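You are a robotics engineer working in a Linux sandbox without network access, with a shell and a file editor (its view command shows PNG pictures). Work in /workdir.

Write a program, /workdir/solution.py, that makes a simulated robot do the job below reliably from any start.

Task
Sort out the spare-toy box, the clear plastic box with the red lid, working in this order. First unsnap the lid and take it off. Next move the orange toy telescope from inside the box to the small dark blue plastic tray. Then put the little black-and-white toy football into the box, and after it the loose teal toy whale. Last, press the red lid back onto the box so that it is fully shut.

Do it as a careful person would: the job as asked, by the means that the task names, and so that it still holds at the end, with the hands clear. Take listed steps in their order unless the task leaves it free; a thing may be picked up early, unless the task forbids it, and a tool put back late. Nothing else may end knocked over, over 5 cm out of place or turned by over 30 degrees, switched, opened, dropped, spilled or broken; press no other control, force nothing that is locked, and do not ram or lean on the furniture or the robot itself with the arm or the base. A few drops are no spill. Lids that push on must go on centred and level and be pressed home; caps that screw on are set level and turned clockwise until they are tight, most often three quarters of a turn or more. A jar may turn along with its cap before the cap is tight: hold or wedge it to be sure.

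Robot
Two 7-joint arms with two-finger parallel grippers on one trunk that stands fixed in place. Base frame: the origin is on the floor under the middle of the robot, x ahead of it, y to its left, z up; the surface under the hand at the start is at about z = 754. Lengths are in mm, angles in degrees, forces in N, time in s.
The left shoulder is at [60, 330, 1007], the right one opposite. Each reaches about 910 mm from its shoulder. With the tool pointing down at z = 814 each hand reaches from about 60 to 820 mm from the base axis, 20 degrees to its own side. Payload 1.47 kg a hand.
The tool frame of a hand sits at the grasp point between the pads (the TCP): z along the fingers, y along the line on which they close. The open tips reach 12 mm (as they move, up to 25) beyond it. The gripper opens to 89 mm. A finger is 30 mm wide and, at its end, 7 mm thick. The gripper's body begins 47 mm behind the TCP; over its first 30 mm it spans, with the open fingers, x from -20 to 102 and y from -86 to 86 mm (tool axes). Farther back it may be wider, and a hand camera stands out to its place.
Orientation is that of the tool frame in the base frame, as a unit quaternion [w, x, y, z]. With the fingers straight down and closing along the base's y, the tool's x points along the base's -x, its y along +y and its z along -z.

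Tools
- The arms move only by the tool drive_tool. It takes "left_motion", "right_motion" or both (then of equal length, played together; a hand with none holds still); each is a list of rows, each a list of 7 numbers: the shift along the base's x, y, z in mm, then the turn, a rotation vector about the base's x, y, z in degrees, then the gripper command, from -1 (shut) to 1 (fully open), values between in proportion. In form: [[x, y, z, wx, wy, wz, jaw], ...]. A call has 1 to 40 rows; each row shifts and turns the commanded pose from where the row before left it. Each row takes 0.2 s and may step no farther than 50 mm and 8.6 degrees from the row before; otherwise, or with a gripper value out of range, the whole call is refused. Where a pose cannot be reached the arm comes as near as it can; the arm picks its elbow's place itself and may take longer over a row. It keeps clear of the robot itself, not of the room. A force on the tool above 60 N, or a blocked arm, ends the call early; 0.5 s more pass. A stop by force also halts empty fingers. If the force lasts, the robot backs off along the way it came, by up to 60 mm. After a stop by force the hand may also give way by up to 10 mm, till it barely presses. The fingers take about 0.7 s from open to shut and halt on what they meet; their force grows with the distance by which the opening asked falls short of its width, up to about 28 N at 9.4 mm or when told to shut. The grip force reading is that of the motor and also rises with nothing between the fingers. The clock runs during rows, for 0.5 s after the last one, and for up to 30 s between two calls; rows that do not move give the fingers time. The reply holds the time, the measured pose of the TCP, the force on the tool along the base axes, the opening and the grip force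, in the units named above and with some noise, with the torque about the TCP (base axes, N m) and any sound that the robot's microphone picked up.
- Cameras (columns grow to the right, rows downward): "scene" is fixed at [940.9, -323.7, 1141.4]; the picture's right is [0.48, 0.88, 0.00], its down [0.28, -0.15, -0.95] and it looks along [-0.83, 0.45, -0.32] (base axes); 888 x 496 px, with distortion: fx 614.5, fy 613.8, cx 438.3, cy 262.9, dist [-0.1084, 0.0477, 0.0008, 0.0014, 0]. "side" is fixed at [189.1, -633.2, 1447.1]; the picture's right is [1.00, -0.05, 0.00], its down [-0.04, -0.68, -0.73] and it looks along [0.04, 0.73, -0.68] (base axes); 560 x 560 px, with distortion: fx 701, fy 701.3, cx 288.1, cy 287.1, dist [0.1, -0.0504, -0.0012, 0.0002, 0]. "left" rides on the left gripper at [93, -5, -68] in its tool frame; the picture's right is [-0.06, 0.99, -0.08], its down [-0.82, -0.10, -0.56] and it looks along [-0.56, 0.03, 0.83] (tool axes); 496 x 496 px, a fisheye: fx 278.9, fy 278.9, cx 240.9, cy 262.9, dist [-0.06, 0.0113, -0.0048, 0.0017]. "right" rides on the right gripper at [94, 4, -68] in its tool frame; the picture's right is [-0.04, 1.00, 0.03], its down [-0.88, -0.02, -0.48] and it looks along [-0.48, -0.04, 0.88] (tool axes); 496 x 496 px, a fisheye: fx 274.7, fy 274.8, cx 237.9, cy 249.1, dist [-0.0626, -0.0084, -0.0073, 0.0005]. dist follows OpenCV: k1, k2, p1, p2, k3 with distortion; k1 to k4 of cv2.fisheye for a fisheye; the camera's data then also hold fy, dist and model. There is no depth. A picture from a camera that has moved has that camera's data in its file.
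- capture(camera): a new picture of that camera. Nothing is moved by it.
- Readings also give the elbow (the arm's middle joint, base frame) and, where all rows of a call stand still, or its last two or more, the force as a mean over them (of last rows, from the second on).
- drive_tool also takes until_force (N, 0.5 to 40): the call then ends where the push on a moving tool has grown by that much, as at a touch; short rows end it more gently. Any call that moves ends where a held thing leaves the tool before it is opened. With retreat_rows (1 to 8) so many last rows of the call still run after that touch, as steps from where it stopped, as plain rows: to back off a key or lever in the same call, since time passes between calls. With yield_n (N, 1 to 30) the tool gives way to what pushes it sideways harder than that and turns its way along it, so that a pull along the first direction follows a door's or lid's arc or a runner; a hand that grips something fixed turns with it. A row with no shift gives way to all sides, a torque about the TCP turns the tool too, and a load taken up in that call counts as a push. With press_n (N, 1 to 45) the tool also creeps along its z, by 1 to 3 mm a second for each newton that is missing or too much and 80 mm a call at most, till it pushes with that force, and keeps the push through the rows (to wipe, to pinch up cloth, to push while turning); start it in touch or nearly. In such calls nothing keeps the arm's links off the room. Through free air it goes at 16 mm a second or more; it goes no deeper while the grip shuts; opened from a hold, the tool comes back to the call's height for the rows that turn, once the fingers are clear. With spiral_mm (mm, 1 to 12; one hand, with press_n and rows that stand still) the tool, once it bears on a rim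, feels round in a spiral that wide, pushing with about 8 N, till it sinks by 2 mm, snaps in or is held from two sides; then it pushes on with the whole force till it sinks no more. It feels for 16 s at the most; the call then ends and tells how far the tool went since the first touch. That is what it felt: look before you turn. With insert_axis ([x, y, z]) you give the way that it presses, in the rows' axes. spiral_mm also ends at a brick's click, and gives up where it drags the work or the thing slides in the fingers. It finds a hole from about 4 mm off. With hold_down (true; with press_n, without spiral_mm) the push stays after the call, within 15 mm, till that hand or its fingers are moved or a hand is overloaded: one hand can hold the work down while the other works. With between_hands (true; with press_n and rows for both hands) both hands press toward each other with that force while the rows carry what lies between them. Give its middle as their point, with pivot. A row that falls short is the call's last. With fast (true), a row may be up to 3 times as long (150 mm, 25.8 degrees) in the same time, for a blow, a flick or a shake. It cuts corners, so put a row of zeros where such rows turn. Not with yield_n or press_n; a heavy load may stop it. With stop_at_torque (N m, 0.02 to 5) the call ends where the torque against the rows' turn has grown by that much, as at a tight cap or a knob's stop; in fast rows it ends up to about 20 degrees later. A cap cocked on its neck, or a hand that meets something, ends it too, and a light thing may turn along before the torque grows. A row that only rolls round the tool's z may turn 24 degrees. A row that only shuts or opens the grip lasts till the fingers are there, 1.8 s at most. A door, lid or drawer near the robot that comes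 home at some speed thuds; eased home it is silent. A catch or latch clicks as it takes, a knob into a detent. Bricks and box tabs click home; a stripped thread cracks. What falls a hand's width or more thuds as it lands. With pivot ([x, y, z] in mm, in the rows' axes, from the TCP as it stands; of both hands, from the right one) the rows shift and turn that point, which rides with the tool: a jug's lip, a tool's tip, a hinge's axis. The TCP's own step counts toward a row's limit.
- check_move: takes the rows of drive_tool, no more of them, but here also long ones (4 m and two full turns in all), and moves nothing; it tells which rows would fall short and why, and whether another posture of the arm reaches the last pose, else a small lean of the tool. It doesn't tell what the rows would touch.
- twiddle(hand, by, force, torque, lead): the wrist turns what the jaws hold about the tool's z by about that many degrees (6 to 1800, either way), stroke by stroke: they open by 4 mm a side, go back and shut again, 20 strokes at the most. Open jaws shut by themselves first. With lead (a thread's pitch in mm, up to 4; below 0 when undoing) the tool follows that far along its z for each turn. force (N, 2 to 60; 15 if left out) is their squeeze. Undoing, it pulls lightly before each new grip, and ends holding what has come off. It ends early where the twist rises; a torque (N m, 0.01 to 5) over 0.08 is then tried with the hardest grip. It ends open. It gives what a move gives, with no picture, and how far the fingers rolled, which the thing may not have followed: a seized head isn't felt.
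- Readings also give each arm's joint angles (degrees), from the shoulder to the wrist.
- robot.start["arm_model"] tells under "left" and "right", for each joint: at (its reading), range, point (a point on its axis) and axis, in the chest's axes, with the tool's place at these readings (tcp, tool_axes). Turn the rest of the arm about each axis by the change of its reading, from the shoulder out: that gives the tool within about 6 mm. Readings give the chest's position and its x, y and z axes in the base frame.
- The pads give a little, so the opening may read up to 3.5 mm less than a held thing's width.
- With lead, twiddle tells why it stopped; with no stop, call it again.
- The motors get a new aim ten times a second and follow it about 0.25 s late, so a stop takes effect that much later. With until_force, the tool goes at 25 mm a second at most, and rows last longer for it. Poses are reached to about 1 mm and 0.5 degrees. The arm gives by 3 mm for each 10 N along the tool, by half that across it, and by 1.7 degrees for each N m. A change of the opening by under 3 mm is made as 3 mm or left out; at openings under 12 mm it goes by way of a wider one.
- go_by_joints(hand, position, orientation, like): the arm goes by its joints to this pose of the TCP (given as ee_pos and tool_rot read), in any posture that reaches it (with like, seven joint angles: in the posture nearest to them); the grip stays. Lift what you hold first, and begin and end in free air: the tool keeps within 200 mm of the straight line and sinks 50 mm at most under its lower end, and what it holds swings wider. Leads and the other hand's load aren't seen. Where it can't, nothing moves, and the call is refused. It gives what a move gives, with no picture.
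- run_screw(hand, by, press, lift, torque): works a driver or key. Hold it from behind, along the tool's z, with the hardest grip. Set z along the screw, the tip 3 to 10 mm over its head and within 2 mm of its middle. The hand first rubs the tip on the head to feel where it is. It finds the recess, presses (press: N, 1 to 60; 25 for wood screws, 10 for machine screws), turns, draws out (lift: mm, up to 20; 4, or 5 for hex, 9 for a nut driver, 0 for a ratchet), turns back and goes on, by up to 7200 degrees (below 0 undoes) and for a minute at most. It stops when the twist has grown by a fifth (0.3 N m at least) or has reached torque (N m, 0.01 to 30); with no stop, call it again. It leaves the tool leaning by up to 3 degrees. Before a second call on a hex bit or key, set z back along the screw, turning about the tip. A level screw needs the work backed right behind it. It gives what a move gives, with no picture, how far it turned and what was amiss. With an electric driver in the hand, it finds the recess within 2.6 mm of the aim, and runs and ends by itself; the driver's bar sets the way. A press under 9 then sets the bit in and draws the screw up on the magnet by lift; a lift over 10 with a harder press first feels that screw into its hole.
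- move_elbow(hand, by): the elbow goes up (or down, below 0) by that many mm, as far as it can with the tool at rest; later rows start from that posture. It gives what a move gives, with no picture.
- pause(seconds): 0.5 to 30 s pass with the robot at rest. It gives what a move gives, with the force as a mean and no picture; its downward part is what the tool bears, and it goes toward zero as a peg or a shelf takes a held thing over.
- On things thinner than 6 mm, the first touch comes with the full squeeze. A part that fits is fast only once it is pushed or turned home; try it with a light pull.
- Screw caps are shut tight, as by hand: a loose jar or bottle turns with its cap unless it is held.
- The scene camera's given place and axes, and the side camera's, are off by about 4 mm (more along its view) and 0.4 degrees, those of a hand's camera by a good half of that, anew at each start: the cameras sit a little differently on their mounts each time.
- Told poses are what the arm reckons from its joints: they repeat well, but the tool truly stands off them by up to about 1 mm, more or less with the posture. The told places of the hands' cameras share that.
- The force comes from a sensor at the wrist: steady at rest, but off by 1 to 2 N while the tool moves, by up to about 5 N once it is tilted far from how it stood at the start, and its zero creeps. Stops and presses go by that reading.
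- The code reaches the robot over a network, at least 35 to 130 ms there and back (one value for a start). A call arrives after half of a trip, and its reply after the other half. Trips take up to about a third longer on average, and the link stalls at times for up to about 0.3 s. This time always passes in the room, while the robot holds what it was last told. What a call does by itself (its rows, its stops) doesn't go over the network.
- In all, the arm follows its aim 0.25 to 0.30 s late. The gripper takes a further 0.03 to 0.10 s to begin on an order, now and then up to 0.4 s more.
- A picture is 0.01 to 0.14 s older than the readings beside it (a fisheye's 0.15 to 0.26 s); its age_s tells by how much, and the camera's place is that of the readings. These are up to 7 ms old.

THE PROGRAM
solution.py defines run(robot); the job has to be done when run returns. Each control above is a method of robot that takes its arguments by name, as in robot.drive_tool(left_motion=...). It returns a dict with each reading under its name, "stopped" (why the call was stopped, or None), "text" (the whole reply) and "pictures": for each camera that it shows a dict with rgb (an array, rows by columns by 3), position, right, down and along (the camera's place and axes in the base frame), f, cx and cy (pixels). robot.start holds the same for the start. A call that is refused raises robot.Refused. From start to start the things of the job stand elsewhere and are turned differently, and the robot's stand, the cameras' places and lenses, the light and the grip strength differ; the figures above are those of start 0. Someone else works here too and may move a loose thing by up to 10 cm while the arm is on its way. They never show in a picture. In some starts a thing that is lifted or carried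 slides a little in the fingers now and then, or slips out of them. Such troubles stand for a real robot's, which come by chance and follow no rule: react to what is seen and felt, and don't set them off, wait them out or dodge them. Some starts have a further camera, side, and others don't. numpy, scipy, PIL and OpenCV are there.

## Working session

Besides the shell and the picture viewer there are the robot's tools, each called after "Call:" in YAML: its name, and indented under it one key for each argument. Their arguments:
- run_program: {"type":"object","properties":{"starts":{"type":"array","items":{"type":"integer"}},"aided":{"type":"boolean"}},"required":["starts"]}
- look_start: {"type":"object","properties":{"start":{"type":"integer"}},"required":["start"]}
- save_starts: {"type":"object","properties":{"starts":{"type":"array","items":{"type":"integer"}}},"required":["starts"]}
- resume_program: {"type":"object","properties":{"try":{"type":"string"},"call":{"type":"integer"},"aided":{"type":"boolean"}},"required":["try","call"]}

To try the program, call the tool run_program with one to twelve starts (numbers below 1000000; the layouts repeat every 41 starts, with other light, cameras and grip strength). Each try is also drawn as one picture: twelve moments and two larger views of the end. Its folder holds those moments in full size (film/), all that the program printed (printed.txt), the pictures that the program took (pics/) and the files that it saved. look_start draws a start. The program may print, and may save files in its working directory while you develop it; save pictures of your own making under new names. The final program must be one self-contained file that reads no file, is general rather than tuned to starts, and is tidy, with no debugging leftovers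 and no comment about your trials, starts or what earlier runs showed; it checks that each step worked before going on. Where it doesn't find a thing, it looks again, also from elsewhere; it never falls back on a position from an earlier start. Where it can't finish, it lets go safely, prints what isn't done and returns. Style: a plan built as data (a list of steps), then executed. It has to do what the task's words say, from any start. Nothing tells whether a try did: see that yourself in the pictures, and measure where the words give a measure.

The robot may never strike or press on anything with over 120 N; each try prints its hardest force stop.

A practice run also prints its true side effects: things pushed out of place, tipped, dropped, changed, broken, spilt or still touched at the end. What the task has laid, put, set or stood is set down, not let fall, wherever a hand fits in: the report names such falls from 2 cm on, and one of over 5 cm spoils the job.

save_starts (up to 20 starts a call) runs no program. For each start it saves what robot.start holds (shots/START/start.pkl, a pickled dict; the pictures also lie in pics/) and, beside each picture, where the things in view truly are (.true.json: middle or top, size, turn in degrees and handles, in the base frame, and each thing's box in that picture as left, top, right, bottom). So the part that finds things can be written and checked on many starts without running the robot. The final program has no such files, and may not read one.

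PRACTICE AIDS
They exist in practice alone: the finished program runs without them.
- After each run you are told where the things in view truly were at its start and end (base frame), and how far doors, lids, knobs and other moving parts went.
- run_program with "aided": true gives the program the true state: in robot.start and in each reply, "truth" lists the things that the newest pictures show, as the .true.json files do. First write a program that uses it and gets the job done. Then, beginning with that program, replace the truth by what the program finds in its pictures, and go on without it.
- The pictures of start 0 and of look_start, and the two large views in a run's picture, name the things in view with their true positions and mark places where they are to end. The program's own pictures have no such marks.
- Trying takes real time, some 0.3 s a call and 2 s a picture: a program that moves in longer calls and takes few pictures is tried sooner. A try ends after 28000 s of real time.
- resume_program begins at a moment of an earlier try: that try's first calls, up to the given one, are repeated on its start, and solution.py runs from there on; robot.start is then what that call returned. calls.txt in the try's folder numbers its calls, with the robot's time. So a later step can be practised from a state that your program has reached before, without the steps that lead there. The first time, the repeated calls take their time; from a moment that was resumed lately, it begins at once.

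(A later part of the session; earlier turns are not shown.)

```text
start 162: the program ran to its end; ended at 211 s after 108 calls; force stops 0; side effects: none; picture: runs/038_start162/film.png
truly, at the start (base frame, mm): spare toy box middle [391.0, 113.0, 782.0], turned 178.0 degrees; toy telescope middle [391.0, 113.0, 765.0], turned 88.0 degrees; toy tray top [444.0, -255.0, 755.0], turned 124.0 degrees; toy football middle [432.0, -88.0, 760.0], turned -98.0 degrees; spares box top [391.0, 113.0, 755.0], turned 178.0 degrees; toy whale middle [474.0, -127.0, 759.0], turned 109.0 degrees; lid middle [391.0, 113.0, 811.0], turned 178.0 degrees; small tray middle [444.0, -255.0, 763.0], turned 124.0 degrees; flask cup middle [729.0, -352.0, 983.0], turned 154.0 degrees
truly, at the end (base frame, mm): spare toy box middle [391.0, 106.0, 782.0], turned 177.0 degrees; toy telescope middle [443.0, -251.0, 765.0], turned 124.0 degrees; toy tray top [444.0, -255.0, 755.0], turned 124.0 degrees; toy football middle [362.0, 109.0, 764.0], turned -177.0 degrees; spares box top [391.0, 106.0, 755.0], turned 177.0 degrees; toy whale middle [421.0, 103.0, 763.0], turned -158.0 degrees; ink-stained blank top lid tab middle [512.0, 452.0, 752.0], turned to 0.0 degrees (shut 0.0, open 90.0); small tray middle [444.0, -255.0, 763.0], turned 124.0 degrees; sponge middle [530.0, 606.0, 768.0]; mug middle [615.0, -431.0, 801.0], turned 84.0 degrees; lid middle [391.0, 106.0, 811.0], turned 177.0 degrees; flask cup middle [729.0, -352.0, 983.0], turned 154.0 degrees
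truly, parts that move: ink-stained blank top lid tab turns from 0 (shut) to 90 (open) degrees: 0 at the start, 0 to 0 on the way, 0 at the end; ink-stained blank top lid turns from 0 (shut) to 100 (open) degrees: 90 at the start, 90 to 90 on the way, 90 at the end; ink-stained blank top left dust flap turns from -30 (shut) to 110 (open) degrees: -0 at the start, -0 to -0 on the way, -0 at the end; ink-stained blank front panel turns from 1 (shut) to 179 (open) degrees: 3 at the start, 3 to 3 on the way, 3 at the end; ink-stained blank side panel turns from 3 (shut) to 90 (open) degrees: 3 at the start, 3 to 3 on the way, 3 at the end; ink-stained blank bottom flap turns from 0 (shut) to 100 (open) degrees: 90 at the start, 90 to 90 on the way, 90 at the end; top green flat box blank top lid tab turns from 0 (shut) to 90 (open) degrees: -0 at the start, -0 to -0 on the way, -0 at the end; second-from-top green flat box blank top lid tab turns from 0 (shut) to 90 (open) degrees: -0 at the start, -0 to -0 on the way, -0 at the end

start 163: the program ran to its end; ended at 218 s after 107 calls; force stops 0; side effects: none; picture: runs/038_start163/film.png
truly, at the start (base frame, mm): spare toy box middle [501.0, 149.0, 777.0], turned 177.0 degrees; toy telescope middle [501.0, 149.0, 760.0], turned 87.0 degrees; toy tray top [542.0, -81.0, 750.0], turned 77.0 degrees; toy football middle [377.0, -134.0, 755.0], turned 135.0 degrees; spares box top [501.0, 149.0, 750.0], turned 177.0 degrees; toy whale middle [437.0, -186.0, 754.0], turned -26.0 degrees; lid middle [501.0, 149.0, 806.0], turned 177.0 degrees; small tray middle [542.0, -81.0, 759.0], turned 77.0 degrees
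truly, at the end (base frame, mm): spare toy box middle [501.0, 141.0, 777.0], turned 178.0 degrees; toy telescope middle [540.0, -78.0, 760.0], turned 77.0 degrees; toy tray top [542.0, -81.0, 750.0], turned 77.0 degrees; toy football middle [470.0, 147.0, 759.0], turned 141.0 degrees; spares box top [501.0, 141.0, 750.0], turned 178.0 degrees; toy whale middle [535.0, 144.0, 758.0], turned 17.0 degrees; mug middle [575.0, -446.0, 792.0], turned 71.0 degrees; lid middle [501.0, 141.0, 806.0], turned 178.0 degrees
truly, parts that move: ink-stained blank top left dust flap turns from -30 (shut) to 110 (open) degrees: -0 at the start, -0 to -0 on the way, -0 at the end; ink-stained blank top lid tab turns from 0 (shut) to 90 (open) degrees: 0 at the start, 0 to 0 on the way, 0 at the end; ink-stained blank top lid turns from 0 (shut) to 100 (open) degrees: 90 at the start, 90 to 90 on the way, 90 at the end; ink-stained blank top right dust flap turns from -30 (shut) to 110 (open) degrees: 0 at the start, 0 to 0 on the way, 0 at the end; ink-stained blank barcode panel turns from 1 (shut) to 179 (open) degrees: 3 at the start, 3 to 3 on the way, 3 at the end; ink-stained blank front panel turns from 1 (shut) to 179 (open) degrees: 3 at the start, 3 to 3 on the way, 3 at the end; ink-stained blank side panel turns from 3 (shut) to 90 (open) degrees: 3 at the start, 3 to 3 on the way, 3 at the end
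```

```bash
cd /workdir/dev && cat > ends.py <<'E'
import glob,cv2,numpy as np,sys
run=sys.argv[1]; tiles=[]
for s in sys.argv[2:]:
    F=sorted(glob.glob(f'../runs/{run}_start{s}/film/*.png'))
    a,b=cv2.imread(F[0]),cv2.imread(F[-1])
    t=np.hstack([a[130:380,100:600],b[130:380,100:600]]); cv2.putText(t,s,(5,20),0,.7,(0,255,255),2); tiles.append(t)
if len(tiles)%2: tiles.append(np.zeros_like(tiles[0]))
cv2.imwrite('/tmp/ends_full.png',np.vstack([np.hstack(tiles[i:i+2]) for i in range(0,len(tiles),2)]))
E
python3 ends.py 038 152 153 154 155 158 160 161
```

```text
(no output)
```

View /tmp/ends_full.png

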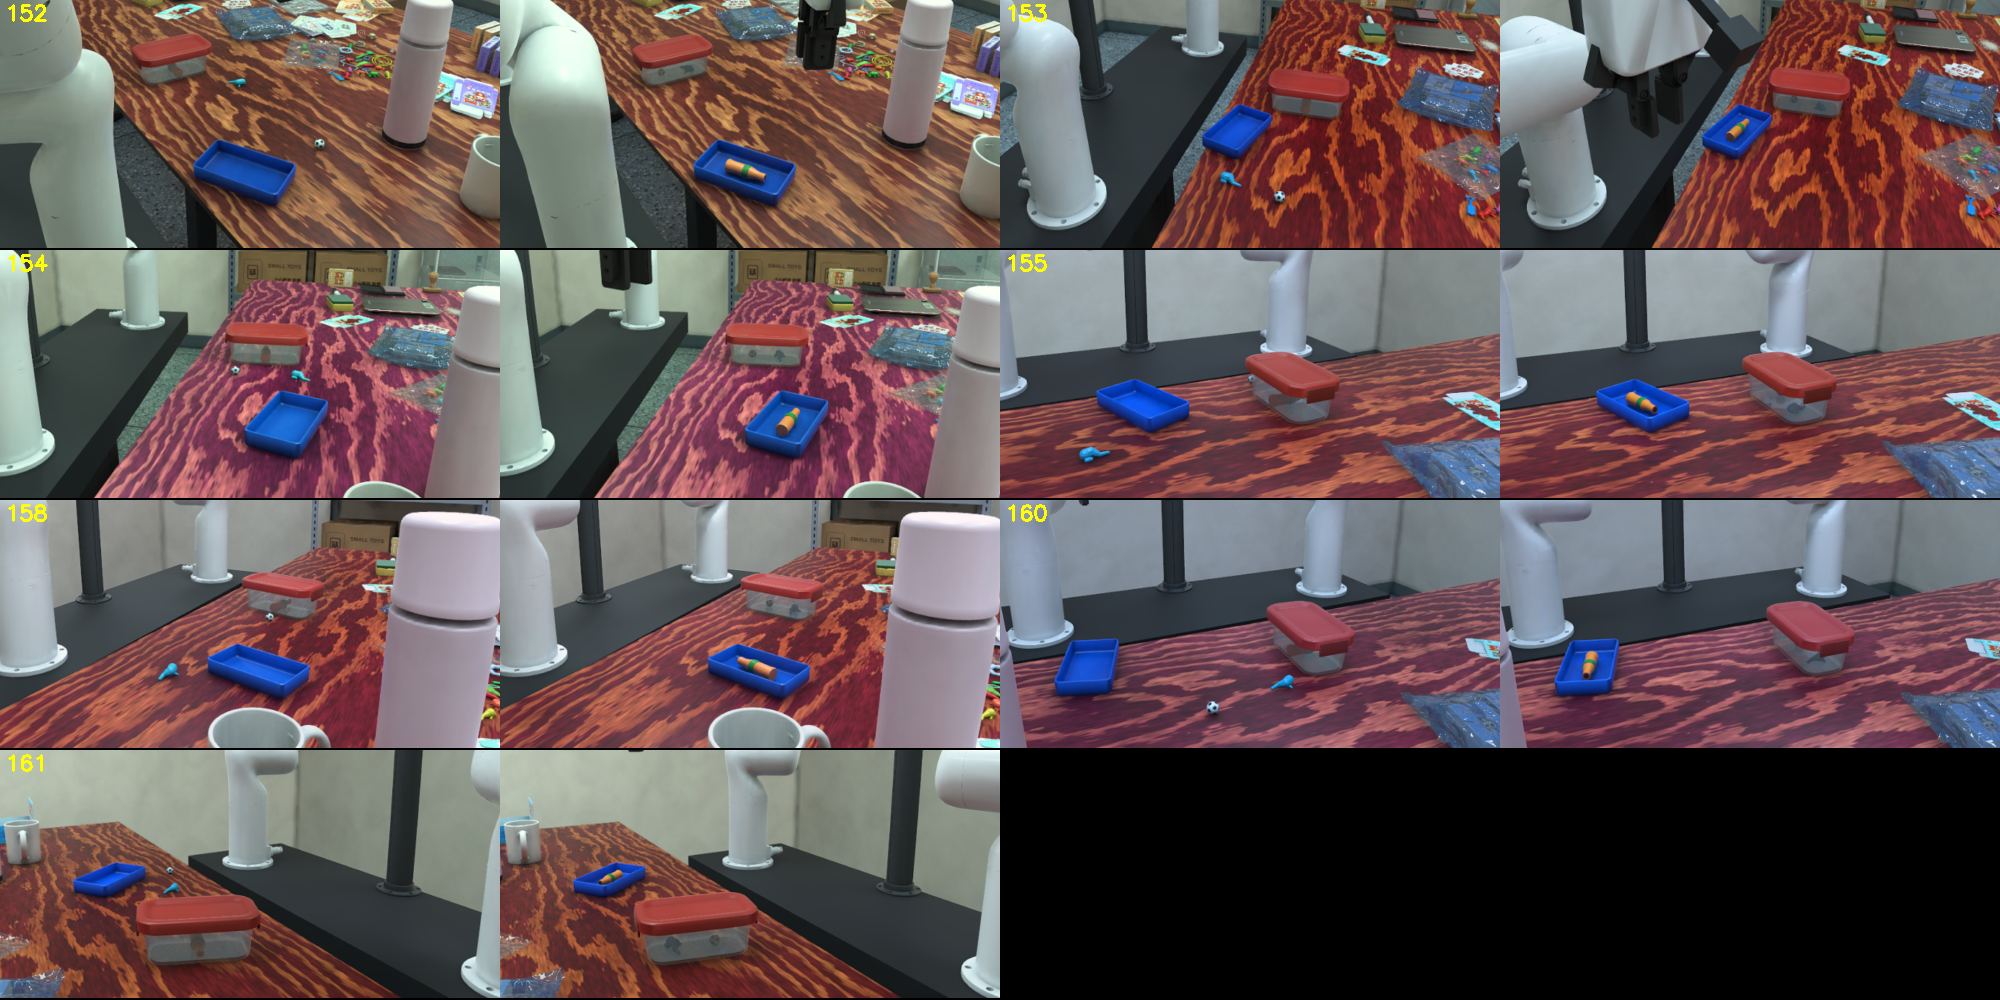

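Call:
run_program:
  starts: [164,165,167,168,169,170,172,173,174,175,176,179]

```text
start 164: the program ran to its end; ended at 230 s after 122 calls; force stops 0; side effects: none; picture: runs/039_start164/film.png
truly, at the start (base frame, mm): spare toy box middle [359.0, 164.0, 785.0], turned -166.0 degrees; toy telescope middle [359.0, 164.0, 768.0], turned 104.0 degrees; toy tray top [306.0, -182.0, 758.0], turned -130.0 degrees; toy football middle [229.0, -9.0, 763.0], turned 17.0 degrees; spares box top [359.0, 164.0, 758.0], turned -166.0 degrees; toy whale middle [357.0, 58.0, 762.0], turned -34.0 degrees; flask cup middle [604.0, -333.0, 986.0], turned 122.0 degrees; vacuum flask middle [604.0, -333.0, 881.0], turned 122.0 degrees; toy spade middle [663.0, -66.0, 757.0], turned 173.0 degrees; toy dinosaur middle [683.0, -71.0, 760.0], turned 103.0 degrees; lid middle [359.0, 164.0, 814.0], turned -166.0 degrees; small tray middle [306.0, -182.0, 766.0], turned -130.0 degrees; toy fish middle [680.0, 13.0, 761.0], turned -59.0 degrees; toy bear middle [707.0, -62.0, 760.0], turned 143.0 degrees; toy bear middle [666.0, 47.0, 761.0], turned -132.0 degrees; toy horse middle [725.0, -82.0, 758.0], turned -67.0 degrees
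truly, at the end (base frame, mm): spare toy box middle [362.0, 160.0, 785.0], turned -166.0 degrees; toy telescope middle [306.0, -176.0, 768.0], turned 51.0 degrees; toy tray top [306.0, -182.0, 758.0], turned -130.0 degrees; toy football middle [332.0, 156.0, 767.0], turned 45.0 degrees; spares box top [362.0, 160.0, 758.0], turned -166.0 degrees; toy whale middle [393.0, 170.0, 766.0], turned 42.0 degrees; flask cup middle [604.0, -333.0, 986.0], turned 122.0 degrees; mug middle [519.0, -415.0, 800.0], turned 22.0 degrees; ink-stained blank top left dust flap middle [511.0, 475.0, 755.0], turned to -0.0 degrees (shut -30.0, open 110.0); ink-stained blank top lid tab middle [507.0, 519.0, 755.0], turned to 0.0 degrees (shut 0.0, open 90.0); ink-stained blank top lid middle [521.0, 514.0, 755.0], turned to 90.0 degrees (shut 0.0, open 100.0); vacuum flask middle [604.0, -333.0, 881.0], turned 122.0 degrees; lid middle [362.0, 160.0, 814.0], turned -166.0 degrees; ink-stained blank barcode panel middle [559.0, 460.0, 755.0], turned to 3.0 degrees (shut 1.0, open 179.0); small tray middle [306.0, -182.0, 766.0], turned -130.0 degrees; ink-stained blank front panel middle [565.0, 480.0, 757.0], turned to 3.0 degrees (shut 1.0, open 179.0)
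truly, parts that move: ink-stained blank top left dust flap turns from -30 (shut) to 110 (open) degrees: -0 at the start, -0 to -0 on the way, -0 at the end; ink-stained blank barcode panel turns from 1 (shut) to 179 (open) degrees: 3 at the start, 3 to 3 on the way, 3 at the end; ink-stained blank top lid tab turns from 0 (shut) to 90 (open) degrees: 0 at the start, 0 to 0 on the way, 0 at the end; ink-stained blank top lid turns from 0 (shut) to 100 (open) degrees: 90 at the start, 90 to 90 on the way, 90 at the end; ink-stained blank front panel turns from 1 (shut) to 179 (open) degrees: 3 at the start, 3 to 3 on the way, 3 at the end
press the lid back onto the box: the left arm was stopped in row 6 (left hand): the held thing left the tool; the commanded pose is now the measured one

start 165: the simulator could not run this start; take another

start 167: the program ran to its end; ended at 285 s after 157 calls; force stops 0; side effects: none; picture: runs/039_start167/film.png
truly, at the start (base frame, mm): spare toy box middle [434.0, 29.0, 789.0], turned 177.0 degrees; toy telescope middle [434.0, 29.0, 772.0], turned 87.0 degrees; toy tray top [308.0, -145.0, 762.0], turned -72.0 degrees; toy football middle [313.0, -262.0, 767.0], turned 42.0 degrees; spares box top [434.0, 29.0, 763.0], turned 177.0 degrees; toy whale middle [335.0, -310.0, 766.0], turned -164.0 degrees; lid middle [434.0, 29.0, 818.0], turned 177.0 degrees; flask cup middle [654.0, -424.0, 991.0], turned 151.0 degrees; vacuum flask middle [654.0, -424.0, 885.0], turned 151.0 degrees; small tray middle [308.0, -145.0, 770.0], turned -72.0 degrees; mug middle [531.0, -528.0, 804.0], turned 38.0 degrees
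truly, at the end (base frame, mm): spare toy box middle [436.0, 25.0, 789.0], turned 177.0 degrees; toy telescope middle [307.0, -142.0, 772.0], turned 116.0 degrees; toy tray top [308.0, -145.0, 762.0], turned -72.0 degrees; toy football middle [406.0, 28.0, 771.0], turned 17.0 degrees; spares box top [436.0, 25.0, 763.0], turned 177.0 degrees; toy whale middle [465.0, 18.0, 770.0], turned -156.0 degrees; mug middle [531.0, -528.0, 804.0], turned 38.0 degrees; flask cup middle [654.0, -424.0, 991.0], turned 151.0 degrees; vacuum flask middle [654.0, -424.0, 885.0], turned 151.0 degrees; small tray middle [308.0, -145.0, 770.0], turned -72.0 degrees
truly, parts that move: ink-stained blank top right dust flap turns from -30 (shut) to 110 (open) degrees: 0 at the start, 0 to 0 on the way, 0 at the end; ink-stained blank top lid tab turns from 0 (shut) to 90 (open) degrees: 0 at the start, 0 to 0 on the way, 0 at the end; ink-stained blank top lid turns from 0 (shut) to 100 (open) degrees: 90 at the start, 90 to 90 on the way, 90 at the end; ink-stained blank side panel turns from 3 (shut) to 90 (open) degrees: 3 at the start, 3 to 3 on the way, 3 at the end; ink-stained blank top left dust flap turns from -30 (shut) to 110 (open) degrees: -0 at the start, -0 to -0 on the way, -0 at the end; ink-stained blank front panel turns from 1 (shut) to 179 (open) degrees: 3 at the start, 3 to 3 on the way, 3 at the end
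press the lid back onto the box: the left arm was stopped in row 4 (left hand): the held thing left the tool; the commanded pose is now the measured one
press the lid back onto the box: the left arm was stopped in row 4 (left hand): the held thing left the tool; the commanded pose is now the measured one

start 168: the program ran to its end; ended at 214 s after 107 calls; force stops 0; side effects: none; picture: runs/039_start168/film.png
truly, at the start (base frame, mm): spare toy box middle [423.0, 85.0, 781.0], turned -167.0 degrees; toy telescope middle [423.0, 85.0, 765.0], turned 103.0 degrees; toy tray top [463.0, -283.0, 755.0], turned -104.0 degrees; toy football middle [363.0, -61.0, 760.0], turned -162.0 degrees; toy whale middle [496.0, -39.0, 758.0], turned 84.0 degrees; lid middle [423.0, 85.0, 810.0], turned -167.0 degrees; small tray middle [463.0, -283.0, 764.0], turned -104.0 degrees; flask cup middle [645.0, -461.0, 983.0], turned 143.0 degrees; toy spade middle [701.0, -184.0, 754.0], turned 164.0 degrees; ink-stained blank top left dust flap middle [592.0, 337.0, 752.0], turned to -0.0 degrees (shut -30.0, open 110.0); toy dinosaur middle [720.0, -192.0, 756.0], turned 94.0 degrees; vacuum flask middle [645.0, -461.0, 877.0], turned 143.0 degrees; ink-stained blank top lid tab middle [587.0, 381.0, 751.0], turned to 0.0 degrees (shut 0.0, open 90.0); ink-stained blank top lid middle [601.0, 377.0, 751.0], turned to 90.0 degrees (shut 0.0, open 100.0); toy fish middle [731.0, -108.0, 758.0], turned -70.0 degrees; toy bear middle [722.0, -71.0, 758.0], turned -131.0 degrees
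truly, at the end (base frame, mm): spare toy box middle [425.0, 80.0, 781.0], turned -167.0 degrees; toy telescope middle [465.0, -281.0, 765.0], turned 76.0 degrees; toy tray top [463.0, -283.0, 755.0], turned -104.0 degrees; toy football middle [395.0, 77.0, 764.0], turned -165.0 degrees; spares box top [425.0, 80.0, 755.0], turned -167.0 degrees; toy whale middle [457.0, 92.0, 762.0], turned 30.0 degrees; flask cup middle [645.0, -461.0, 983.0], turned 143.0 degrees; mug middle [524.0, -568.0, 797.0], turned 21.0 degrees; small tray middle [463.0, -283.0, 764.0], turned -104.0 degrees; vacuum flask middle [645.0, -461.0, 877.0], turned 143.0 degrees; ink-stained blank top lid tab middle [587.0, 381.0, 751.0], turned to 0.0 degrees (shut 0.0, open 90.0); ink-stained blank top lid middle [601.0, 377.0, 751.0], turned to 90.0 degrees (shut 0.0, open 100.0); ink-stained blank top right dust flap middle [609.0, 397.0, 753.0], turned to 0.0 degrees (shut -30.0, open 110.0); ink-stained blank top left dust flap middle [592.0, 337.0, 752.0], turned to -0.0 degrees (shut -30.0, open 110.0)
truly, parts that move: ink-stained blank top left dust flap turns from -30 (shut) to 110 (open) degrees: -0 at the start, -0 to -0 on the way, -0 at the end; ink-stained blank top lid tab turns from 0 (shut) to 90 (open) degrees: 0 at the start, 0 to 0 on the way, 0 at the end; ink-stained blank top lid turns from 0 (shut) to 100 (open) degrees: 90 at the start, 90 to 90 on the way, 90 at the end; ink-stained blank top right dust flap turns from -30 (shut) to 110 (open) degrees: 0 at the start, 0 to 0 on the way, 0 at the end; ink-stained blank front panel turns from 1 (shut) to 179 (open) degrees: 3 at the start, 3 to 3 on the way, 3 at the end; ink-stained blank side panel turns from 3 (shut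) to 90 (open) degrees: 3 at the start, 3 to 3 on the way, 3 at the end; ink-stained blank barcode panel turns from 1 (shut) to 179 (open) degrees: 3 at the start, 3 to 3 on the way, 3 at the end; ink-stained blank bottom flap turns from 0 (shut) to 100 (open) degrees: 90 at the start, 90 to 90 on the way, 90 at the end

start 169: the simulator could not run this start; take another

start 170: the program ran to its end; ended at 224 s after 108 calls; force stops 0; side effects: none; picture: runs/039_start170/film.png
truly, at the start (base frame, mm): spare toy box middle [442.0, 119.0, 789.0], turned 173.0 degrees; toy telescope middle [442.0, 119.0, 773.0], turned 83.0 degrees; toy tray top [360.0, -126.0, 763.0], turned 166.0 degrees; toy football middle [412.0, -257.0, 767.0], turned -27.0 degrees; spares box top [442.0, 119.0, 763.0], turned 173.0 degrees; toy whale middle [517.0, -102.0, 766.0], turned 149.0 degrees; lid middle [442.0, 119.0, 818.0], turned 173.0 degrees; small tray middle [360.0, -126.0, 771.0], turned 166.0 degrees; ink-stained blank top left dust flap middle [596.0, 405.0, 760.0], turned to -0.0 degrees (shut -30.0, open 110.0); ink-stained blank top lid tab middle [566.0, 437.0, 759.0], turned to 0.0 degrees (shut 0.0, open 90.0); wrapped card stack middle [730.0, 249.0, 792.0], turned 164.0 degrees; ink-stained blank top lid middle [579.0, 442.0, 759.0], turned to 90.0 degrees (shut 0.0, open 100.0); wrapped card stack middle [738.0, 170.0, 792.0], turned -107.0 degrees; wrapped card stack middle [730.0, 248.0, 783.0], turned 165.0 degrees; wrapped card stack middle [738.0, 169.0, 783.0], turned -106.0 degrees; wrapped card stack middle [730.0, 250.0, 774.0], turned 164.0 degrees
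truly, at the end (base frame, mm): spare toy box middle [441.0, 99.0, 789.0], turned 172.0 degrees; toy telescope middle [363.0, -128.0, 773.0], turned -15.0 degrees; toy tray top [360.0, -126.0, 763.0], turned 166.0 degrees; toy football middle [410.0, 105.0, 771.0], turned -73.0 degrees; spares box top [441.0, 99.0, 763.0], turned 172.0 degrees; toy whale middle [469.0, 93.0, 770.0], turned -167.0 degrees; ink-stained blank top lid tab middle [566.0, 437.0, 759.0], turned to 0.0 degrees (shut 0.0, open 90.0); ink-stained blank top right dust flap middle [573.0, 463.0, 760.0], turned to 0.0 degrees (shut -30.0, open 110.0); ink-stained blank top lid middle [579.0, 442.0, 759.0], turned to 90.0 degrees (shut 0.0, open 100.0); mug middle [621.0, -509.0, 809.0], turned 111.0 degrees; ink-stained blank top left dust flap middle [596.0, 405.0, 760.0], turned to -0.0 degrees (shut -30.0, open 110.0); sponge middle [585.0, 590.0, 775.0]; ink-stained blank side panel middle [620.0, 482.0, 760.0], turned to 3.0 degrees (shut 3.0, open 90.0); small tray middle [360.0, -126.0, 771.0], turned 166.0 degrees; ink-stained blank middle [628.0, 461.0, 759.0], turned 111.0 degrees; flask cup middle [740.0, -421.0, 991.0], turned 147.0 degrees
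truly, parts that move: ink-stained blank top left dust flap turns from -30 (shut) to 110 (open) degrees: -0 at the start, -0 to -0 on the way, -0 at the end; ink-stained blank top lid tab turns from 0 (shut) to 90 (open) degrees: 0 at the start, 0 to 0 on the way, 0 at the end; ink-stained blank top lid turns from 0 (shut) to 100 (open) degrees: 90 at the start, 90 to 90 on the way, 90 at the end; ink-stained blank top right dust flap turns from -30 (shut) to 110 (open) degrees: 0 at the start, 0 to 0 on the way, 0 at the end; ink-stained blank front panel turns from 1 (shut) to 179 (open) degrees: 3 at the start, 3 to 3 on the way, 3 at the end; ink-stained blank side panel turns from 3 (shut) to 90 (open) degrees: 3 at the start, 3 to 3 on the way, 3 at the end; ink-stained blank barcode panel turns from 1 (shut) to 179 (open) degrees: 3 at the start, 3 to 3 on the way, 3 at the end

start 172: the program ran to its end; ended at 217 s after 107 calls; force stops 0; side effects: none; picture: runs/039_start172/film.png
truly, at the start (base frame, mm): spare toy box middle [402.0, 179.0, 780.0], turned -160.0 degrees; toy telescope middle [402.0, 179.0, 764.0], turned 110.0 degrees; toy tray top [511.0, -179.0, 754.0], turned 159.0 degrees; toy football middle [375.0, -222.0, 758.0], turned 40.0 degrees; spares box top [402.0, 179.0, 754.0], turned -160.0 degrees; toy whale middle [418.0, 69.0, 757.0], turned 155.0 degrees; lid middle [402.0, 179.0, 809.0], turned -160.0 degrees; flask cup middle [699.0, -237.0, 982.0], turned 67.0 degrees; small tray middle [511.0, -179.0, 762.0], turned 159.0 degrees; wrapped card stack middle [685.0, 278.0, 783.0], turned -102.0 degrees; wrapped card stack middle [685.0, 277.0, 774.0], turned -101.0 degrees; wrapped card stack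 middle [671.0, 355.0, 783.0], turned 168.0 degrees; wrapped card stack middle [685.0, 278.0, 765.0], turned -102.0 degrees; wrapped card stack middle [671.0, 354.0, 774.0], turned 169.0 degrees; vacuum flask middle [699.0, -237.0, 876.0], turned 67.0 degrees; ink-stained blank top left dust flap middle [485.0, 485.0, 751.0], turned to -0.0 degrees (shut -30.0, open 110.0)
truly, at the end (base frame, mm): spare toy box middle [405.0, 175.0, 780.0], turned -160.0 degrees; toy telescope middle [509.0, -178.0, 763.0], turned 160.0 degrees; toy tray top [512.0, -179.0, 754.0], turned 159.0 degrees; toy football middle [376.0, 166.0, 762.0], turned 37.0 degrees; spares box top [405.0, 175.0, 754.0], turned -160.0 degrees; toy whale middle [432.0, 183.0, 761.0], turned -137.0 degrees; ink-stained blank top lid tab middle [468.0, 525.0, 750.0], turned to 0.0 degrees (shut 0.0, open 90.0); ink-stained blank top left dust flap middle [485.0, 485.0, 751.0], turned to -0.0 degrees (shut -30.0, open 110.0); ink-stained blank top lid middle [482.0, 525.0, 750.0], turned to 90.0 degrees (shut 0.0, open 100.0); ink-stained blank top right dust flap middle [484.0, 547.0, 751.0], turned to 0.0 degrees (shut -30.0, open 110.0); lid middle [405.0, 175.0, 809.0], turned -160.0 degrees; ink-stained blank barcode panel middle [535.0, 485.0, 751.0], turned to 3.0 degrees (shut 1.0, open 179.0); ink-stained blank front panel middle [535.0, 507.0, 752.0], turned to 3.0 degrees (shut 1.0, open 179.0); ink-stained blank middle [535.0, 525.0, 750.0], turned 90.0 degrees; ink-stained blank side panel middle [535.0, 547.0, 751.0], turned to 3.0 degrees (shut 3.0, open 90.0); mug middle [615.0, -370.0, 796.0], turned 83.0 degrees
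truly, parts that move: ink-stained blank top left dust flap turns from -30 (shut) to 110 (open) degrees: -0 at the start, -0 to -0 on the way, -0 at the end; ink-stained blank barcode panel turns from 1 (shut) to 179 (open) degrees: 3 at the start, 3 to 3 on the way, 3 at the end; ink-stained blank top lid tab turns from 0 (shut) to 90 (open) degrees: 0 at the start, 0 to 0 on the way, 0 at the end; ink-stained blank top lid turns from 0 (shut) to 100 (open) degrees: 90 at the start, 90 to 90 on the way, 90 at the end; ink-stained blank top right dust flap turns from -30 (shut) to 110 (open) degrees: 0 at the start, 0 to 0 on the way, 0 at the end; ink-stained blank front panel turns from 1 (shut) to 179 (open) degrees: 3 at the start, 3 to 3 on the way, 3 at the end; ink-stained blank side panel turns from 3 (shut) to 90 (open) degrees: 3 at the start, 3 to 3 on the way, 3 at the end; ink-stained blank bottom flap turns from 0 (shut) to 100 (open) degrees: 90 at the start, 90 to 90 on the way, 90 at the end

start 173: the program ran to its end; ended at 247 s after 122 calls; force stops 0; side effects: none; picture: runs/039_start173/film.png
truly, at the start (base frame, mm): spare toy box middle [570.0, 208.0, 784.0], turned 169.0 degrees; toy telescope middle [570.0, 208.0, 768.0], turned 79.0 degrees; toy tray top [438.0, -201.0, 758.0], turned 72.0 degrees; toy football middle [635.0, -174.0, 762.0], turned -66.0 degrees; spares box top [570.0, 208.0, 758.0], turned 169.0 degrees; toy whale middle [571.0, -52.0, 761.0], turned -113.0 degrees; small tray middle [438.0, -201.0, 766.0], turned 72.0 degrees; lid middle [570.0, 208.0, 813.0], turned 169.0 degrees
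truly, at the end (base frame, mm): spare toy box middle [568.0, 202.0, 784.0], turned 169.0 degrees; toy telescope middle [439.0, -198.0, 768.0], turned 72.0 degrees; toy tray top [438.0, -201.0, 758.0], turned 72.0 degrees; toy football middle [540.0, 214.0, 766.0], turned -57.0 degrees; spares box top [568.0, 202.0, 758.0], turned 169.0 degrees; toy whale middle [595.0, 194.0, 765.0], turned -169.0 degrees; small tray middle [438.0, -201.0, 766.0], turned 72.0 degrees; lid middle [568.0, 202.0, 813.0], turned 169.0 degrees
truly, parts that move: ink-stained blank top left dust flap turns from -30 (shut) to 110 (open) degrees: -0 at the start, -0 to -0 on the way, -0 at the end; ink-stained blank top lid tab turns from 0 (shut) to 90 (open) degrees: 0 at the start, 0 to 0 on the way, 0 at the end; ink-stained blank top lid turns from 0 (shut) to 100 (open) degrees: 90 at the start, 90 to 90 on the way, 90 at the end; ink-stained blank top right dust flap turns from -30 (shut) to 110 (open) degrees: 0 at the start, 0 to 0 on the way, 0 at the end; ink-stained blank front panel turns from 1 (shut) to 179 (open) degrees: 3 at the start, 3 to 3 on the way, 3 at the end; top green flat box blank top lid tab turns from 0 (shut) to 90 (open) degrees: -0 at the start, -0 to -0 on the way, -0 at the end; second-from-top green flat box blank top lid tab turns from 0 (shut) to 90 (open) degrees: -0 at the start, -0 to -0 on the way, -0 at the end; top green flat box blank top lid turns from 0 (shut) to 100 (open) degrees: 90 at the start, 90 to 90 on the way, 90 at the end

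start 174: the program ran to its end; ended at 255 s after 122 calls; force stops 0; side effects: none; picture: runs/039_start174/film.png
truly, at the start (base frame, mm): spare toy box middle [450.0, 174.0, 787.0], turned -176.0 degrees; toy telescope middle [450.0, 174.0, 771.0], turned 94.0 degrees; toy tray top [532.0, 37.0, 761.0], turned -153.0 degrees; toy football middle [358.0, 92.0, 765.0], turned 88.0 degrees; spares box top [450.0, 174.0, 761.0], turned -176.0 degrees; toy whale middle [561.0, -154.0, 765.0], turned 32.0 degrees; lid middle [450.0, 174.0, 816.0], turned -176.0 degrees; small tray middle [532.0, 37.0, 769.0], turned -153.0 degrees; sponge middle [553.0, 663.0, 773.0]; ink-stained blank top right dust flap middle [528.0, 506.0, 759.0], turned to 0.0 degrees (shut -30.0, open 110.0); marker pen middle [540.0, 812.0, 766.0], turned 103.0 degrees; ink-stained blank top lid tab middle [522.0, 479.0, 757.0], turned to 0.0 degrees (shut 0.0, open 90.0); ink-stained blank top lid middle [535.0, 485.0, 757.0], turned to 90.0 degrees (shut 0.0, open 100.0); ink-stained blank side panel middle [573.0, 528.0, 759.0], turned to 3.0 degrees (shut 3.0, open 90.0)
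truly, at the end (base frame, mm): spare toy box middle [453.0, 169.0, 787.0], turned -175.0 degrees; toy telescope middle [536.0, 39.0, 771.0], turned 27.0 degrees; toy tray top [532.0, 37.0, 761.0], turned -153.0 degrees; toy football middle [424.0, 173.0, 769.0], turned -37.0 degrees; spares box top [453.0, 169.0, 761.0], turned -175.0 degrees; toy whale middle [487.0, 174.0, 769.0], turned 28.0 degrees; ink-stained blank top lid tab middle [522.0, 479.0, 757.0], turned to 0.0 degrees (shut 0.0, open 90.0); ink-stained blank top right dust flap middle [528.0, 506.0, 759.0], turned to 0.0 degrees (shut -30.0, open 110.0); ink-stained blank top lid middle [535.0, 485.0, 757.0], turned to 90.0 degrees (shut 0.0, open 100.0); ink-stained blank top left dust flap middle [555.0, 450.0, 758.0], turned to -0.0 degrees (shut -30.0, open 110.0); lid middle [453.0, 169.0, 816.0], turned -175.0 degrees; ink-stained blank side panel middle [573.0, 528.0, 759.0], turned to 3.0 degrees (shut 3.0, open 90.0); ink-stained blank middle [583.0, 508.0, 757.0], turned 116.0 degrees; ink-stained blank front panel middle [591.0, 491.0, 759.0], turned to 3.0 degrees (shut 1.0, open 179.0); ink-stained blank barcode panel middle [600.0, 472.0, 758.0], turned to 3.0 degrees (shut 1.0, open 179.0); sponge middle [553.0, 663.0, 773.0]
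truly, parts that move: ink-stained blank top right dust flap turns from -30 (shut) to 110 (open) degrees: 0 at the start, 0 to 0 on the way, 0 at the end; ink-stained blank top lid tab turns from 0 (shut) to 90 (open) degrees: 0 at the start, 0 to 0 on the way, 0 at the end; ink-stained blank top lid turns from 0 (shut) to 100 (open) degrees: 90 at the start, 90 to 90 on the way, 90 at the end; ink-stained blank side panel turns from 3 (shut) to 90 (open) degrees: 3 at the start, 3 to 3 on the way, 3 at the end; ink-stained blank top left dust flap turns from -30 (shut) to 110 (open) degrees: -0 at the start, -0 to -0 on the way, -0 at the end; ink-stained blank front panel turns from 1 (shut) to 179 (open) degrees: 3 at the start, 3 to 3 on the way, 3 at the end; ink-stained blank barcode panel turns from 1 (shut) to 179 (open) degrees: 3 at the start, 3 to 3 on the way, 3 at the end; ink-stained blank bottom flap turns from 0 (shut) to 100 (open) degrees: 90 at the start, 90 to 90 on the way, 90 at the end

start 175: the program ran to its end; ended at 221 s after 113 calls; force stops 0; side effects: none; picture: runs/039_start175/film.png
truly, at the start (base frame, mm): spare toy box middle [411.0, 112.0, 789.0], turned 164.0 degrees; toy telescope middle [411.0, 112.0, 773.0], turned 74.0 degrees; toy tray top [364.0, -82.0, 763.0], turned 28.0 degrees; toy football middle [464.0, -163.0, 767.0], turned -152.0 degrees; spares box top [411.0, 112.0, 763.0], turned 164.0 degrees; toy whale middle [479.0, -62.0, 767.0], turned 56.0 degrees; flask cup middle [623.0, -337.0, 991.0], turned 93.0 degrees; lid middle [411.0, 112.0, 818.0], turned 164.0 degrees; vacuum flask middle [623.0, -337.0, 886.0], turned 93.0 degrees; small tray middle [364.0, -82.0, 772.0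], turned 28.0 degrees; toy spade middle [700.0, -134.0, 762.0], turned 169.0 degrees; wrapped card stack middle [715.0, 157.0, 792.0], turned -110.0 degrees; wrapped card stack middle [711.0, 235.0, 792.0], turned 160.0 degrees; wrapped card stack middle [715.0, 155.0, 783.0], turned -109.0 degrees; wrapped card stack middle [711.0, 234.0, 783.0], turned 161.0 degrees; toy dinosaur middle [720.0, -140.0, 765.0], turned 99.0 degrees
truly, at the end (base frame, mm): spare toy box middle [412.0, 91.0, 789.0], turned 173.0 degrees; toy telescope middle [367.0, -81.0, 773.0], turned 29.0 degrees; toy tray top [364.0, -82.0, 763.0], turned 28.0 degrees; toy football middle [383.0, 96.0, 771.0], turned -77.0 degrees; spares box top [412.0, 91.0, 763.0], turned 173.0 degrees; toy whale middle [446.0, 90.0, 771.0], turned 15.0 degrees; flask cup middle [623.0, -337.0, 991.0], turned 93.0 degrees; mug middle [563.0, -497.0, 804.0], turned 90.0 degrees; vacuum flask middle [623.0, -337.0, 886.0], turned 93.0 degrees; ink-stained blank top lid tab middle [555.0, 430.0, 759.0], turned to 0.0 degrees (shut 0.0, open 90.0); ink-stained blank top right dust flap middle [564.0, 457.0, 761.0], turned to 0.0 degrees (shut -30.0, open 110.0); ink-stained blank top lid middle [568.0, 435.0, 759.0], turned to 90.0 degrees (shut 0.0, open 100.0); ink-stained blank top left dust flap middle [584.0, 397.0, 760.0], turned to -0.0 degrees (shut -30.0, open 110.0); sponge middle [581.0, 583.0, 775.0]; ink-stained blank side panel middle [611.0, 473.0, 761.0], turned to 3.0 degrees (shut 3.0, open 90.0); ink-stained blank front panel middle [625.0, 435.0, 761.0], turned to 3.0 degrees (shut 1.0, open 179.0)
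truly, parts that move: ink-stained blank top left dust flap turns from -30 (shut) to 110 (open) degrees: -0 at the start, -0 to -0 on the way, -0 at the end; ink-stained blank top lid tab turns from 0 (shut) to 90 (open) degrees: 0 at the start, 0 to 0 on the way, 0 at the end; ink-stained blank top lid turns from 0 (shut) to 100 (open) degrees: 90 at the start, 90 to 90 on the way, 90 at the end; ink-stained blank top right dust flap turns from -30 (shut) to 110 (open) degrees: 0 at the start, 0 to 0 on the way, 0 at the end; ink-stained blank barcode panel turns from 1 (shut) to 179 (open) degrees: 3 at the start, 3 to 3 on the way, 3 at the end; ink-stained blank front panel turns from 1 (shut) to 179 (open) degrees: 3 at the start, 3 to 3 on the way, 3 at the end; ink-stained blank side panel turns from 3 (shut) to 90 (open) degrees: 3 at the start, 3 to 3 on the way, 3 at the end

start 176: the program ran to its end; ended at 216 s after 111 calls; force stops 0; side effects: none; picture: runs/039_start176/film.png
truly, at the start (base frame, mm): spare toy box middle [412.0, 164.0, 780.0], turned 170.0 degrees; toy telescope middle [412.0, 164.0, 764.0], turned 80.0 degrees; toy tray top [403.0, -178.0, 754.0], turned 168.0 degrees; toy football middle [363.0, 49.0, 758.0], turned -143.0 degrees; spares box top [412.0, 164.0, 754.0], turned 170.0 degrees; toy whale middle [422.0, -64.0, 758.0], turned -157.0 degrees; lid middle [412.0, 164.0, 809.0], turned 170.0 degrees; small tray middle [403.0, -178.0, 762.0], turned 168.0 degrees; ink-stained blank top lid tab middle [585.0, 434.0, 750.0], turned to 0.0 degrees (shut 0.0, open 90.0); ink-stained blank top right dust flap middle [569.0, 457.0, 752.0], turned to 0.0 degrees (shut -30.0, open 110.0); ink-stained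 blank top lid middle [590.0, 447.0, 750.0], turned to 90.0 degrees (shut 0.0, open 100.0); wrapped card stack middle [716.0, 272.0, 781.0], turned 159.0 degrees; ink-stained blank top left dust flap middle [629.0, 437.0, 751.0], turned to -0.0 degrees (shut -30.0, open 110.0); wrapped card stack middle [717.0, 193.0, 781.0], turned -112.0 degrees; wrapped card stack middle [716.0, 271.0, 773.0], turned 160.0 degrees; wrapped card stack middle [717.0, 192.0, 773.0], turned -111.0 degrees
truly, at the end (base frame, mm): spare toy box middle [414.0, 161.0, 780.0], turned -173.0 degrees; toy telescope middle [405.0, -178.0, 764.0], turned -11.0 degrees; toy tray top [403.0, -178.0, 754.0], turned 168.0 degrees; toy football middle [385.0, 158.0, 762.0], turned -54.0 degrees; spares box top [414.0, 161.0, 754.0], turned -173.0 degrees; toy whale middle [443.0, 161.0, 761.0], turned -149.0 degrees; mug middle [586.0, -398.0, 798.0], turned 103.0 degrees; lid middle [414.0, 161.0, 809.0], turned -173.0 degrees; ink-stained blank top right dust flap middle [569.0, 457.0, 752.0], turned to 0.0 degrees (shut -30.0, open 110.0); small tray middle [403.0, -178.0, 762.0], turned 168.0 degrees; ink-stained blank top lid tab middle [585.0, 434.0, 750.0], turned to 0.0 degrees (shut 0.0, open 90.0); ink-stained blank side panel middle [585.0, 505.0, 752.0], turned to 3.0 degrees (shut 3.0, open 90.0); ink-stained blank top lid middle [590.0, 447.0, 750.0], turned to 90.0 degrees (shut 0.0, open 100.0); ink-stained blank middle [606.0, 498.0, 750.0], turned 162.0 degrees; flask cup middle [718.0, -371.0, 982.0], turned 151.0 degrees; ink-stained blank bottom right dust flap middle [601.0, 553.0, 752.0], turned to 0.0 degrees (shut -30.0, open 110.0)
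truly, parts that move: ink-stained blank top lid tab turns from 0 (shut) to 90 (open) degrees: 0 at the start, 0 to 0 on the way, 0 at the end; ink-stained blank top right dust flap turns from -30 (shut) to 110 (open) degrees: 0 at the start, 0 to 0 on the way, 0 at the end; ink-stained blank top lid turns from 0 (shut) to 100 (open) degrees: 90 at the start, 90 to 90 on the way, 90 at the end; ink-stained blank top left dust flap turns from -30 (shut) to 110 (open) degrees: -0 at the start, -0 to -0 on the way, -0 at the end; ink-stained blank side panel turns from 3 (shut) to 90 (open) degrees: 3 at the start, 3 to 3 on the way, 3 at the end; ink-stained blank front panel turns from 1 (shut) to 179 (open) degrees: 3 at the start, 3 to 3 on the way, 3 at the end; ink-stained blank bottom right dust flap turns from -30 (shut) to 110 (open) degrees: 0 at the start, 0 to 0 on the way, 0 at the end; ink-stained blank bottom flap turns from 0 (shut) to 100 (open) degrees: 90 at the start, 90 to 90 on the way, 90 at the end

start 179: the program ran to its end; ended at 245 s after 116 calls; force stops 0; side effects: none; picture: runs/039_start179/film.png
truly, at the start (base frame, mm): spare toy box middle [428.0, 160.0, 787.0], turned -158.0 degrees; toy telescope middle [428.0, 160.0, 771.0], turned 112.0 degrees; toy tray top [376.0, -7.0, 761.0], turned 81.0 degrees; toy football middle [420.0, -222.0, 765.0], turned -32.0 degrees; spares box top [428.0, 160.0, 761.0], turned -158.0 degrees; toy whale middle [465.0, 56.0, 765.0], turned 25.0 degrees; flask cup middle [660.0, -290.0, 989.0], turned 135.0 degrees; small tray middle [376.0, -7.0, 770.0], turned 81.0 degrees; lid middle [428.0, 160.0, 816.0], turned -158.0 degrees; vacuum flask middle [660.0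, -290.0, 884.0], turned 135.0 degrees; toy spade middle [722.0, -69.0, 760.0], turned 172.0 degrees; toy dinosaur middle [742.0, -74.0, 763.0], turned 102.0 degrees; toy fish middle [739.0, 10.0, 764.0], turned -61.0 degrees; toy bear middle [725.0, 44.0, 764.0], turned -131.0 degrees; toy bear middle [766.0, -65.0, 763.0], turned 142.0 degrees; toy horse middle [784.0, -85.0, 761.0], turned -68.0 degrees
truly, at the end (base frame, mm): spare toy box middle [433.0, 186.0, 787.0], turned -158.0 degrees; toy telescope middle [376.0, -4.0, 771.0], turned 81.0 degrees; toy tray top [377.0, -6.0, 761.0], turned 81.0 degrees; toy football middle [405.0, 174.0, 769.0], turned 27.0 degrees; spares box top [433.0, 186.0, 761.0], turned -158.0 degrees; toy whale middle [462.0, 198.0, 769.0], turned 51.0 degrees; lid middle [433.0, 186.0, 816.0], turned -158.0 degrees; ink-stained blank top lid tab middle [561.0, 496.0, 757.0], turned to 0.0 degrees (shut 0.0, open 90.0); flask cup middle [660.0, -290.0, 989.0], turned 135.0 degrees; ink-stained blank top lid middle [575.0, 499.0, 757.0], turned to 90.0 degrees (shut 0.0, open 100.0); sponge middle [558.0, 639.0, 773.0]; vacuum flask middle [660.0, -290.0, 884.0], turned 135.0 degrees; ink-stained blank front panel middle [631.0, 490.0, 759.0], turned to 3.0 degrees (shut 1.0, open 179.0); ink-stained blank side panel middle [624.0, 529.0, 759.0], turned to 3.0 degrees (shut 3.0, open 90.0); mug middle [666.0, -449.0, 805.0], turned 97.0 degrees
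truly, parts that move: ink-stained blank top left dust flap turns from -30 (shut) to 110 (open) degrees: -0 at the start, -0 to -0 on the way, -0 at the end; ink-stained blank top lid tab turns from 0 (shut) to 90 (open) degrees: 0 at the start, 0 to 0 on the way, 0 at the end; ink-stained blank top lid turns from 0 (shut) to 100 (open) degrees: 90 at the start, 90 to 90 on the way, 90 at the end; ink-stained blank front panel turns from 1 (shut) to 179 (open) degrees: 3 at the start, 3 to 3 on the way, 3 at the end; ink-stained blank side panel turns from 3 (shut) to 90 (open) degrees: 3 at the start, 3 to 3 on the way, 3 at the end; top green flat box blank top lid tab turns from 0 (shut) to 90 (open) degrees: -0 at the start, -0 to -0 on the way, -0 at the end; top green flat box blank top right dust flap turns from -30 (shut) to 110 (open) degrees: 0 at the start, 0 to 0 on the way, 0 at the end; ink-stained blank bottom flap turns from 0 (shut) to 100 (open) degrees: 90 at the start, 90 to 90 on the way, 90 at the end
put the whale into the box: the right arm was stopped in row 3 (right hand): the held thing left the tool; the commanded pose is now the measured one
```

```bash
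cd /workdir/dev && python3 ends.py 039 167 168 170 175; cmp ../solution.py ../runs/039_start179/solution.py && cmp ../solution.py ../runs/037_start140/solution.py && echo same; grep -l "Not done" ../runs/03[789]_*/printed.txt; for f in ../runs/03[789]_*/printed.txt; do [ -s $f ] && echo "$f: $(grep -c 'left the tool' $f) slips, $(grep -vc 'left the tool' $f) other"; done; grep -n "#" ../solution.py | grep -v -- "----" | cut -c1-140; ls /workdir
```

```text
same
../runs/037_start143/printed.txt: 2 slips, 0 other
../runs/037_start147/printed.txt: 2 slips, 1 other
../runs/037_start148/printed.txt: 0 slips, 1 other
../runs/037_start150/printed.txt: 1 slips, 0 other
../runs/038_start153/printed.txt: 1 slips, 0 other
../runs/038_start157/printed.txt: 1 slips, 0 other
../runs/038_start160/printed.txt: 1 slips, 0 other
../runs/039_start164/printed.txt: 1 slips, 0 other
../runs/039_start167/printed.txt: 2 slips, 0 other
../runs/039_start179/printed.txt: 1 slips, 0 other
22:PICTURE_AGE = 0.25      # seconds by which a picture may lag behind the hand
24:EMPTY_OPENING = 4.0     # jaws that shut farther than this hold nothing
28:TIP_REACH = 25.0        # from the TCP to the fingertips where they reach farthest
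29:UPRIGHT_REACH = 700.0   # from the shoulder's axis; farther out the tool has to lean
30:PLUMB_REACH = 450.0     # at this distance from that axis the upper arm can stand upright
32:TRAVEL_HEIGHT = 85.0    # fingertips over the table, clear of the box
35:LEANING_SIZE = (170.0, 80.0)    # of a lid that leans on the box, seen from above
38:LID_RECESS = 4.0        # the middle of the lid lies this far under its rim
39:LID_RIM = 12.0          # width of the raised rim
40:LID_TAB = 10.0          # the tab hangs this far under the lid's skirt
44:SHUT_HEIGHT = 68.0      # of the box with its lid on
46:FLOOR_HEIGHT = 4.0      # of the floors of the box and the tray
785:WORKSPACE = ((500.0, 0.0), (380.0, 600.0))      # its middle and half its size
789:HINT, SURE = 0.25, 0.55                         # scores of a sight worth a closer look, or a grip
790:RIM_OFFSET = (LID_SIZE[1] - LID_RIM) / 2        # from the lid's middle to the pinch
792:LID_DROOP = 2.0                                 # by this angle its free side hangs from the pinch
793:UNSNAP_SPOT = -40.0                             # along the lid: over the hand that holds the box
795:WRIST_CLEARANCE = 182.0                         # of the holding wrist from the left arm's column
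796:PRESS_DRIFT = 7.0                               # a pressing hand strays outward as its arm gives
798:TOY_MARGINS = (10.0, 7.0, 4.5)                  # between a toy and each open finger
799:TIP_CLEARANCE = 2.0                             # a held toy stands out this far under the fingers
1118:        if self.lies_aside(lid):    # resting on its tab, it tips toward the finger that presses it
1209:            swung = replace(box, centre=behind.tip, heading=box.heading + 12)   # off the left arm
dev
pics
runs
shots
solution.py
start0
```

View /tmp/ends_full.png

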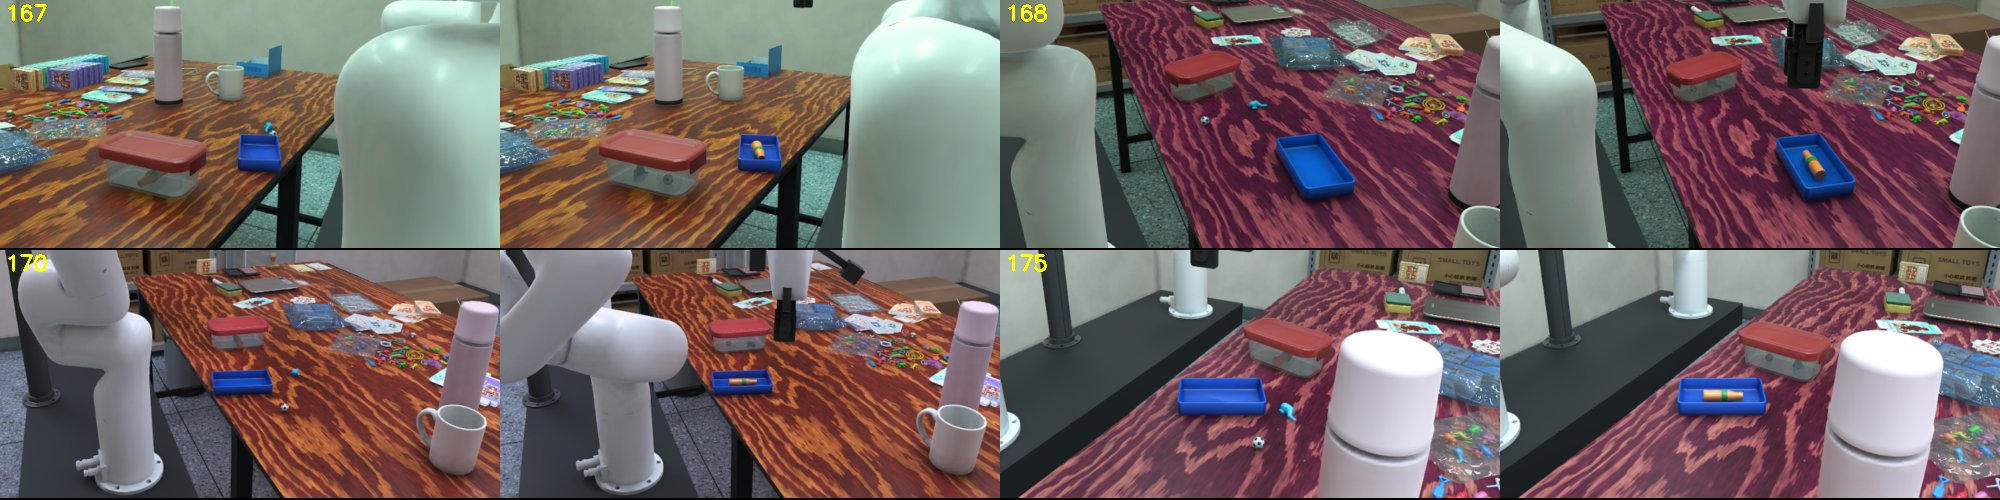

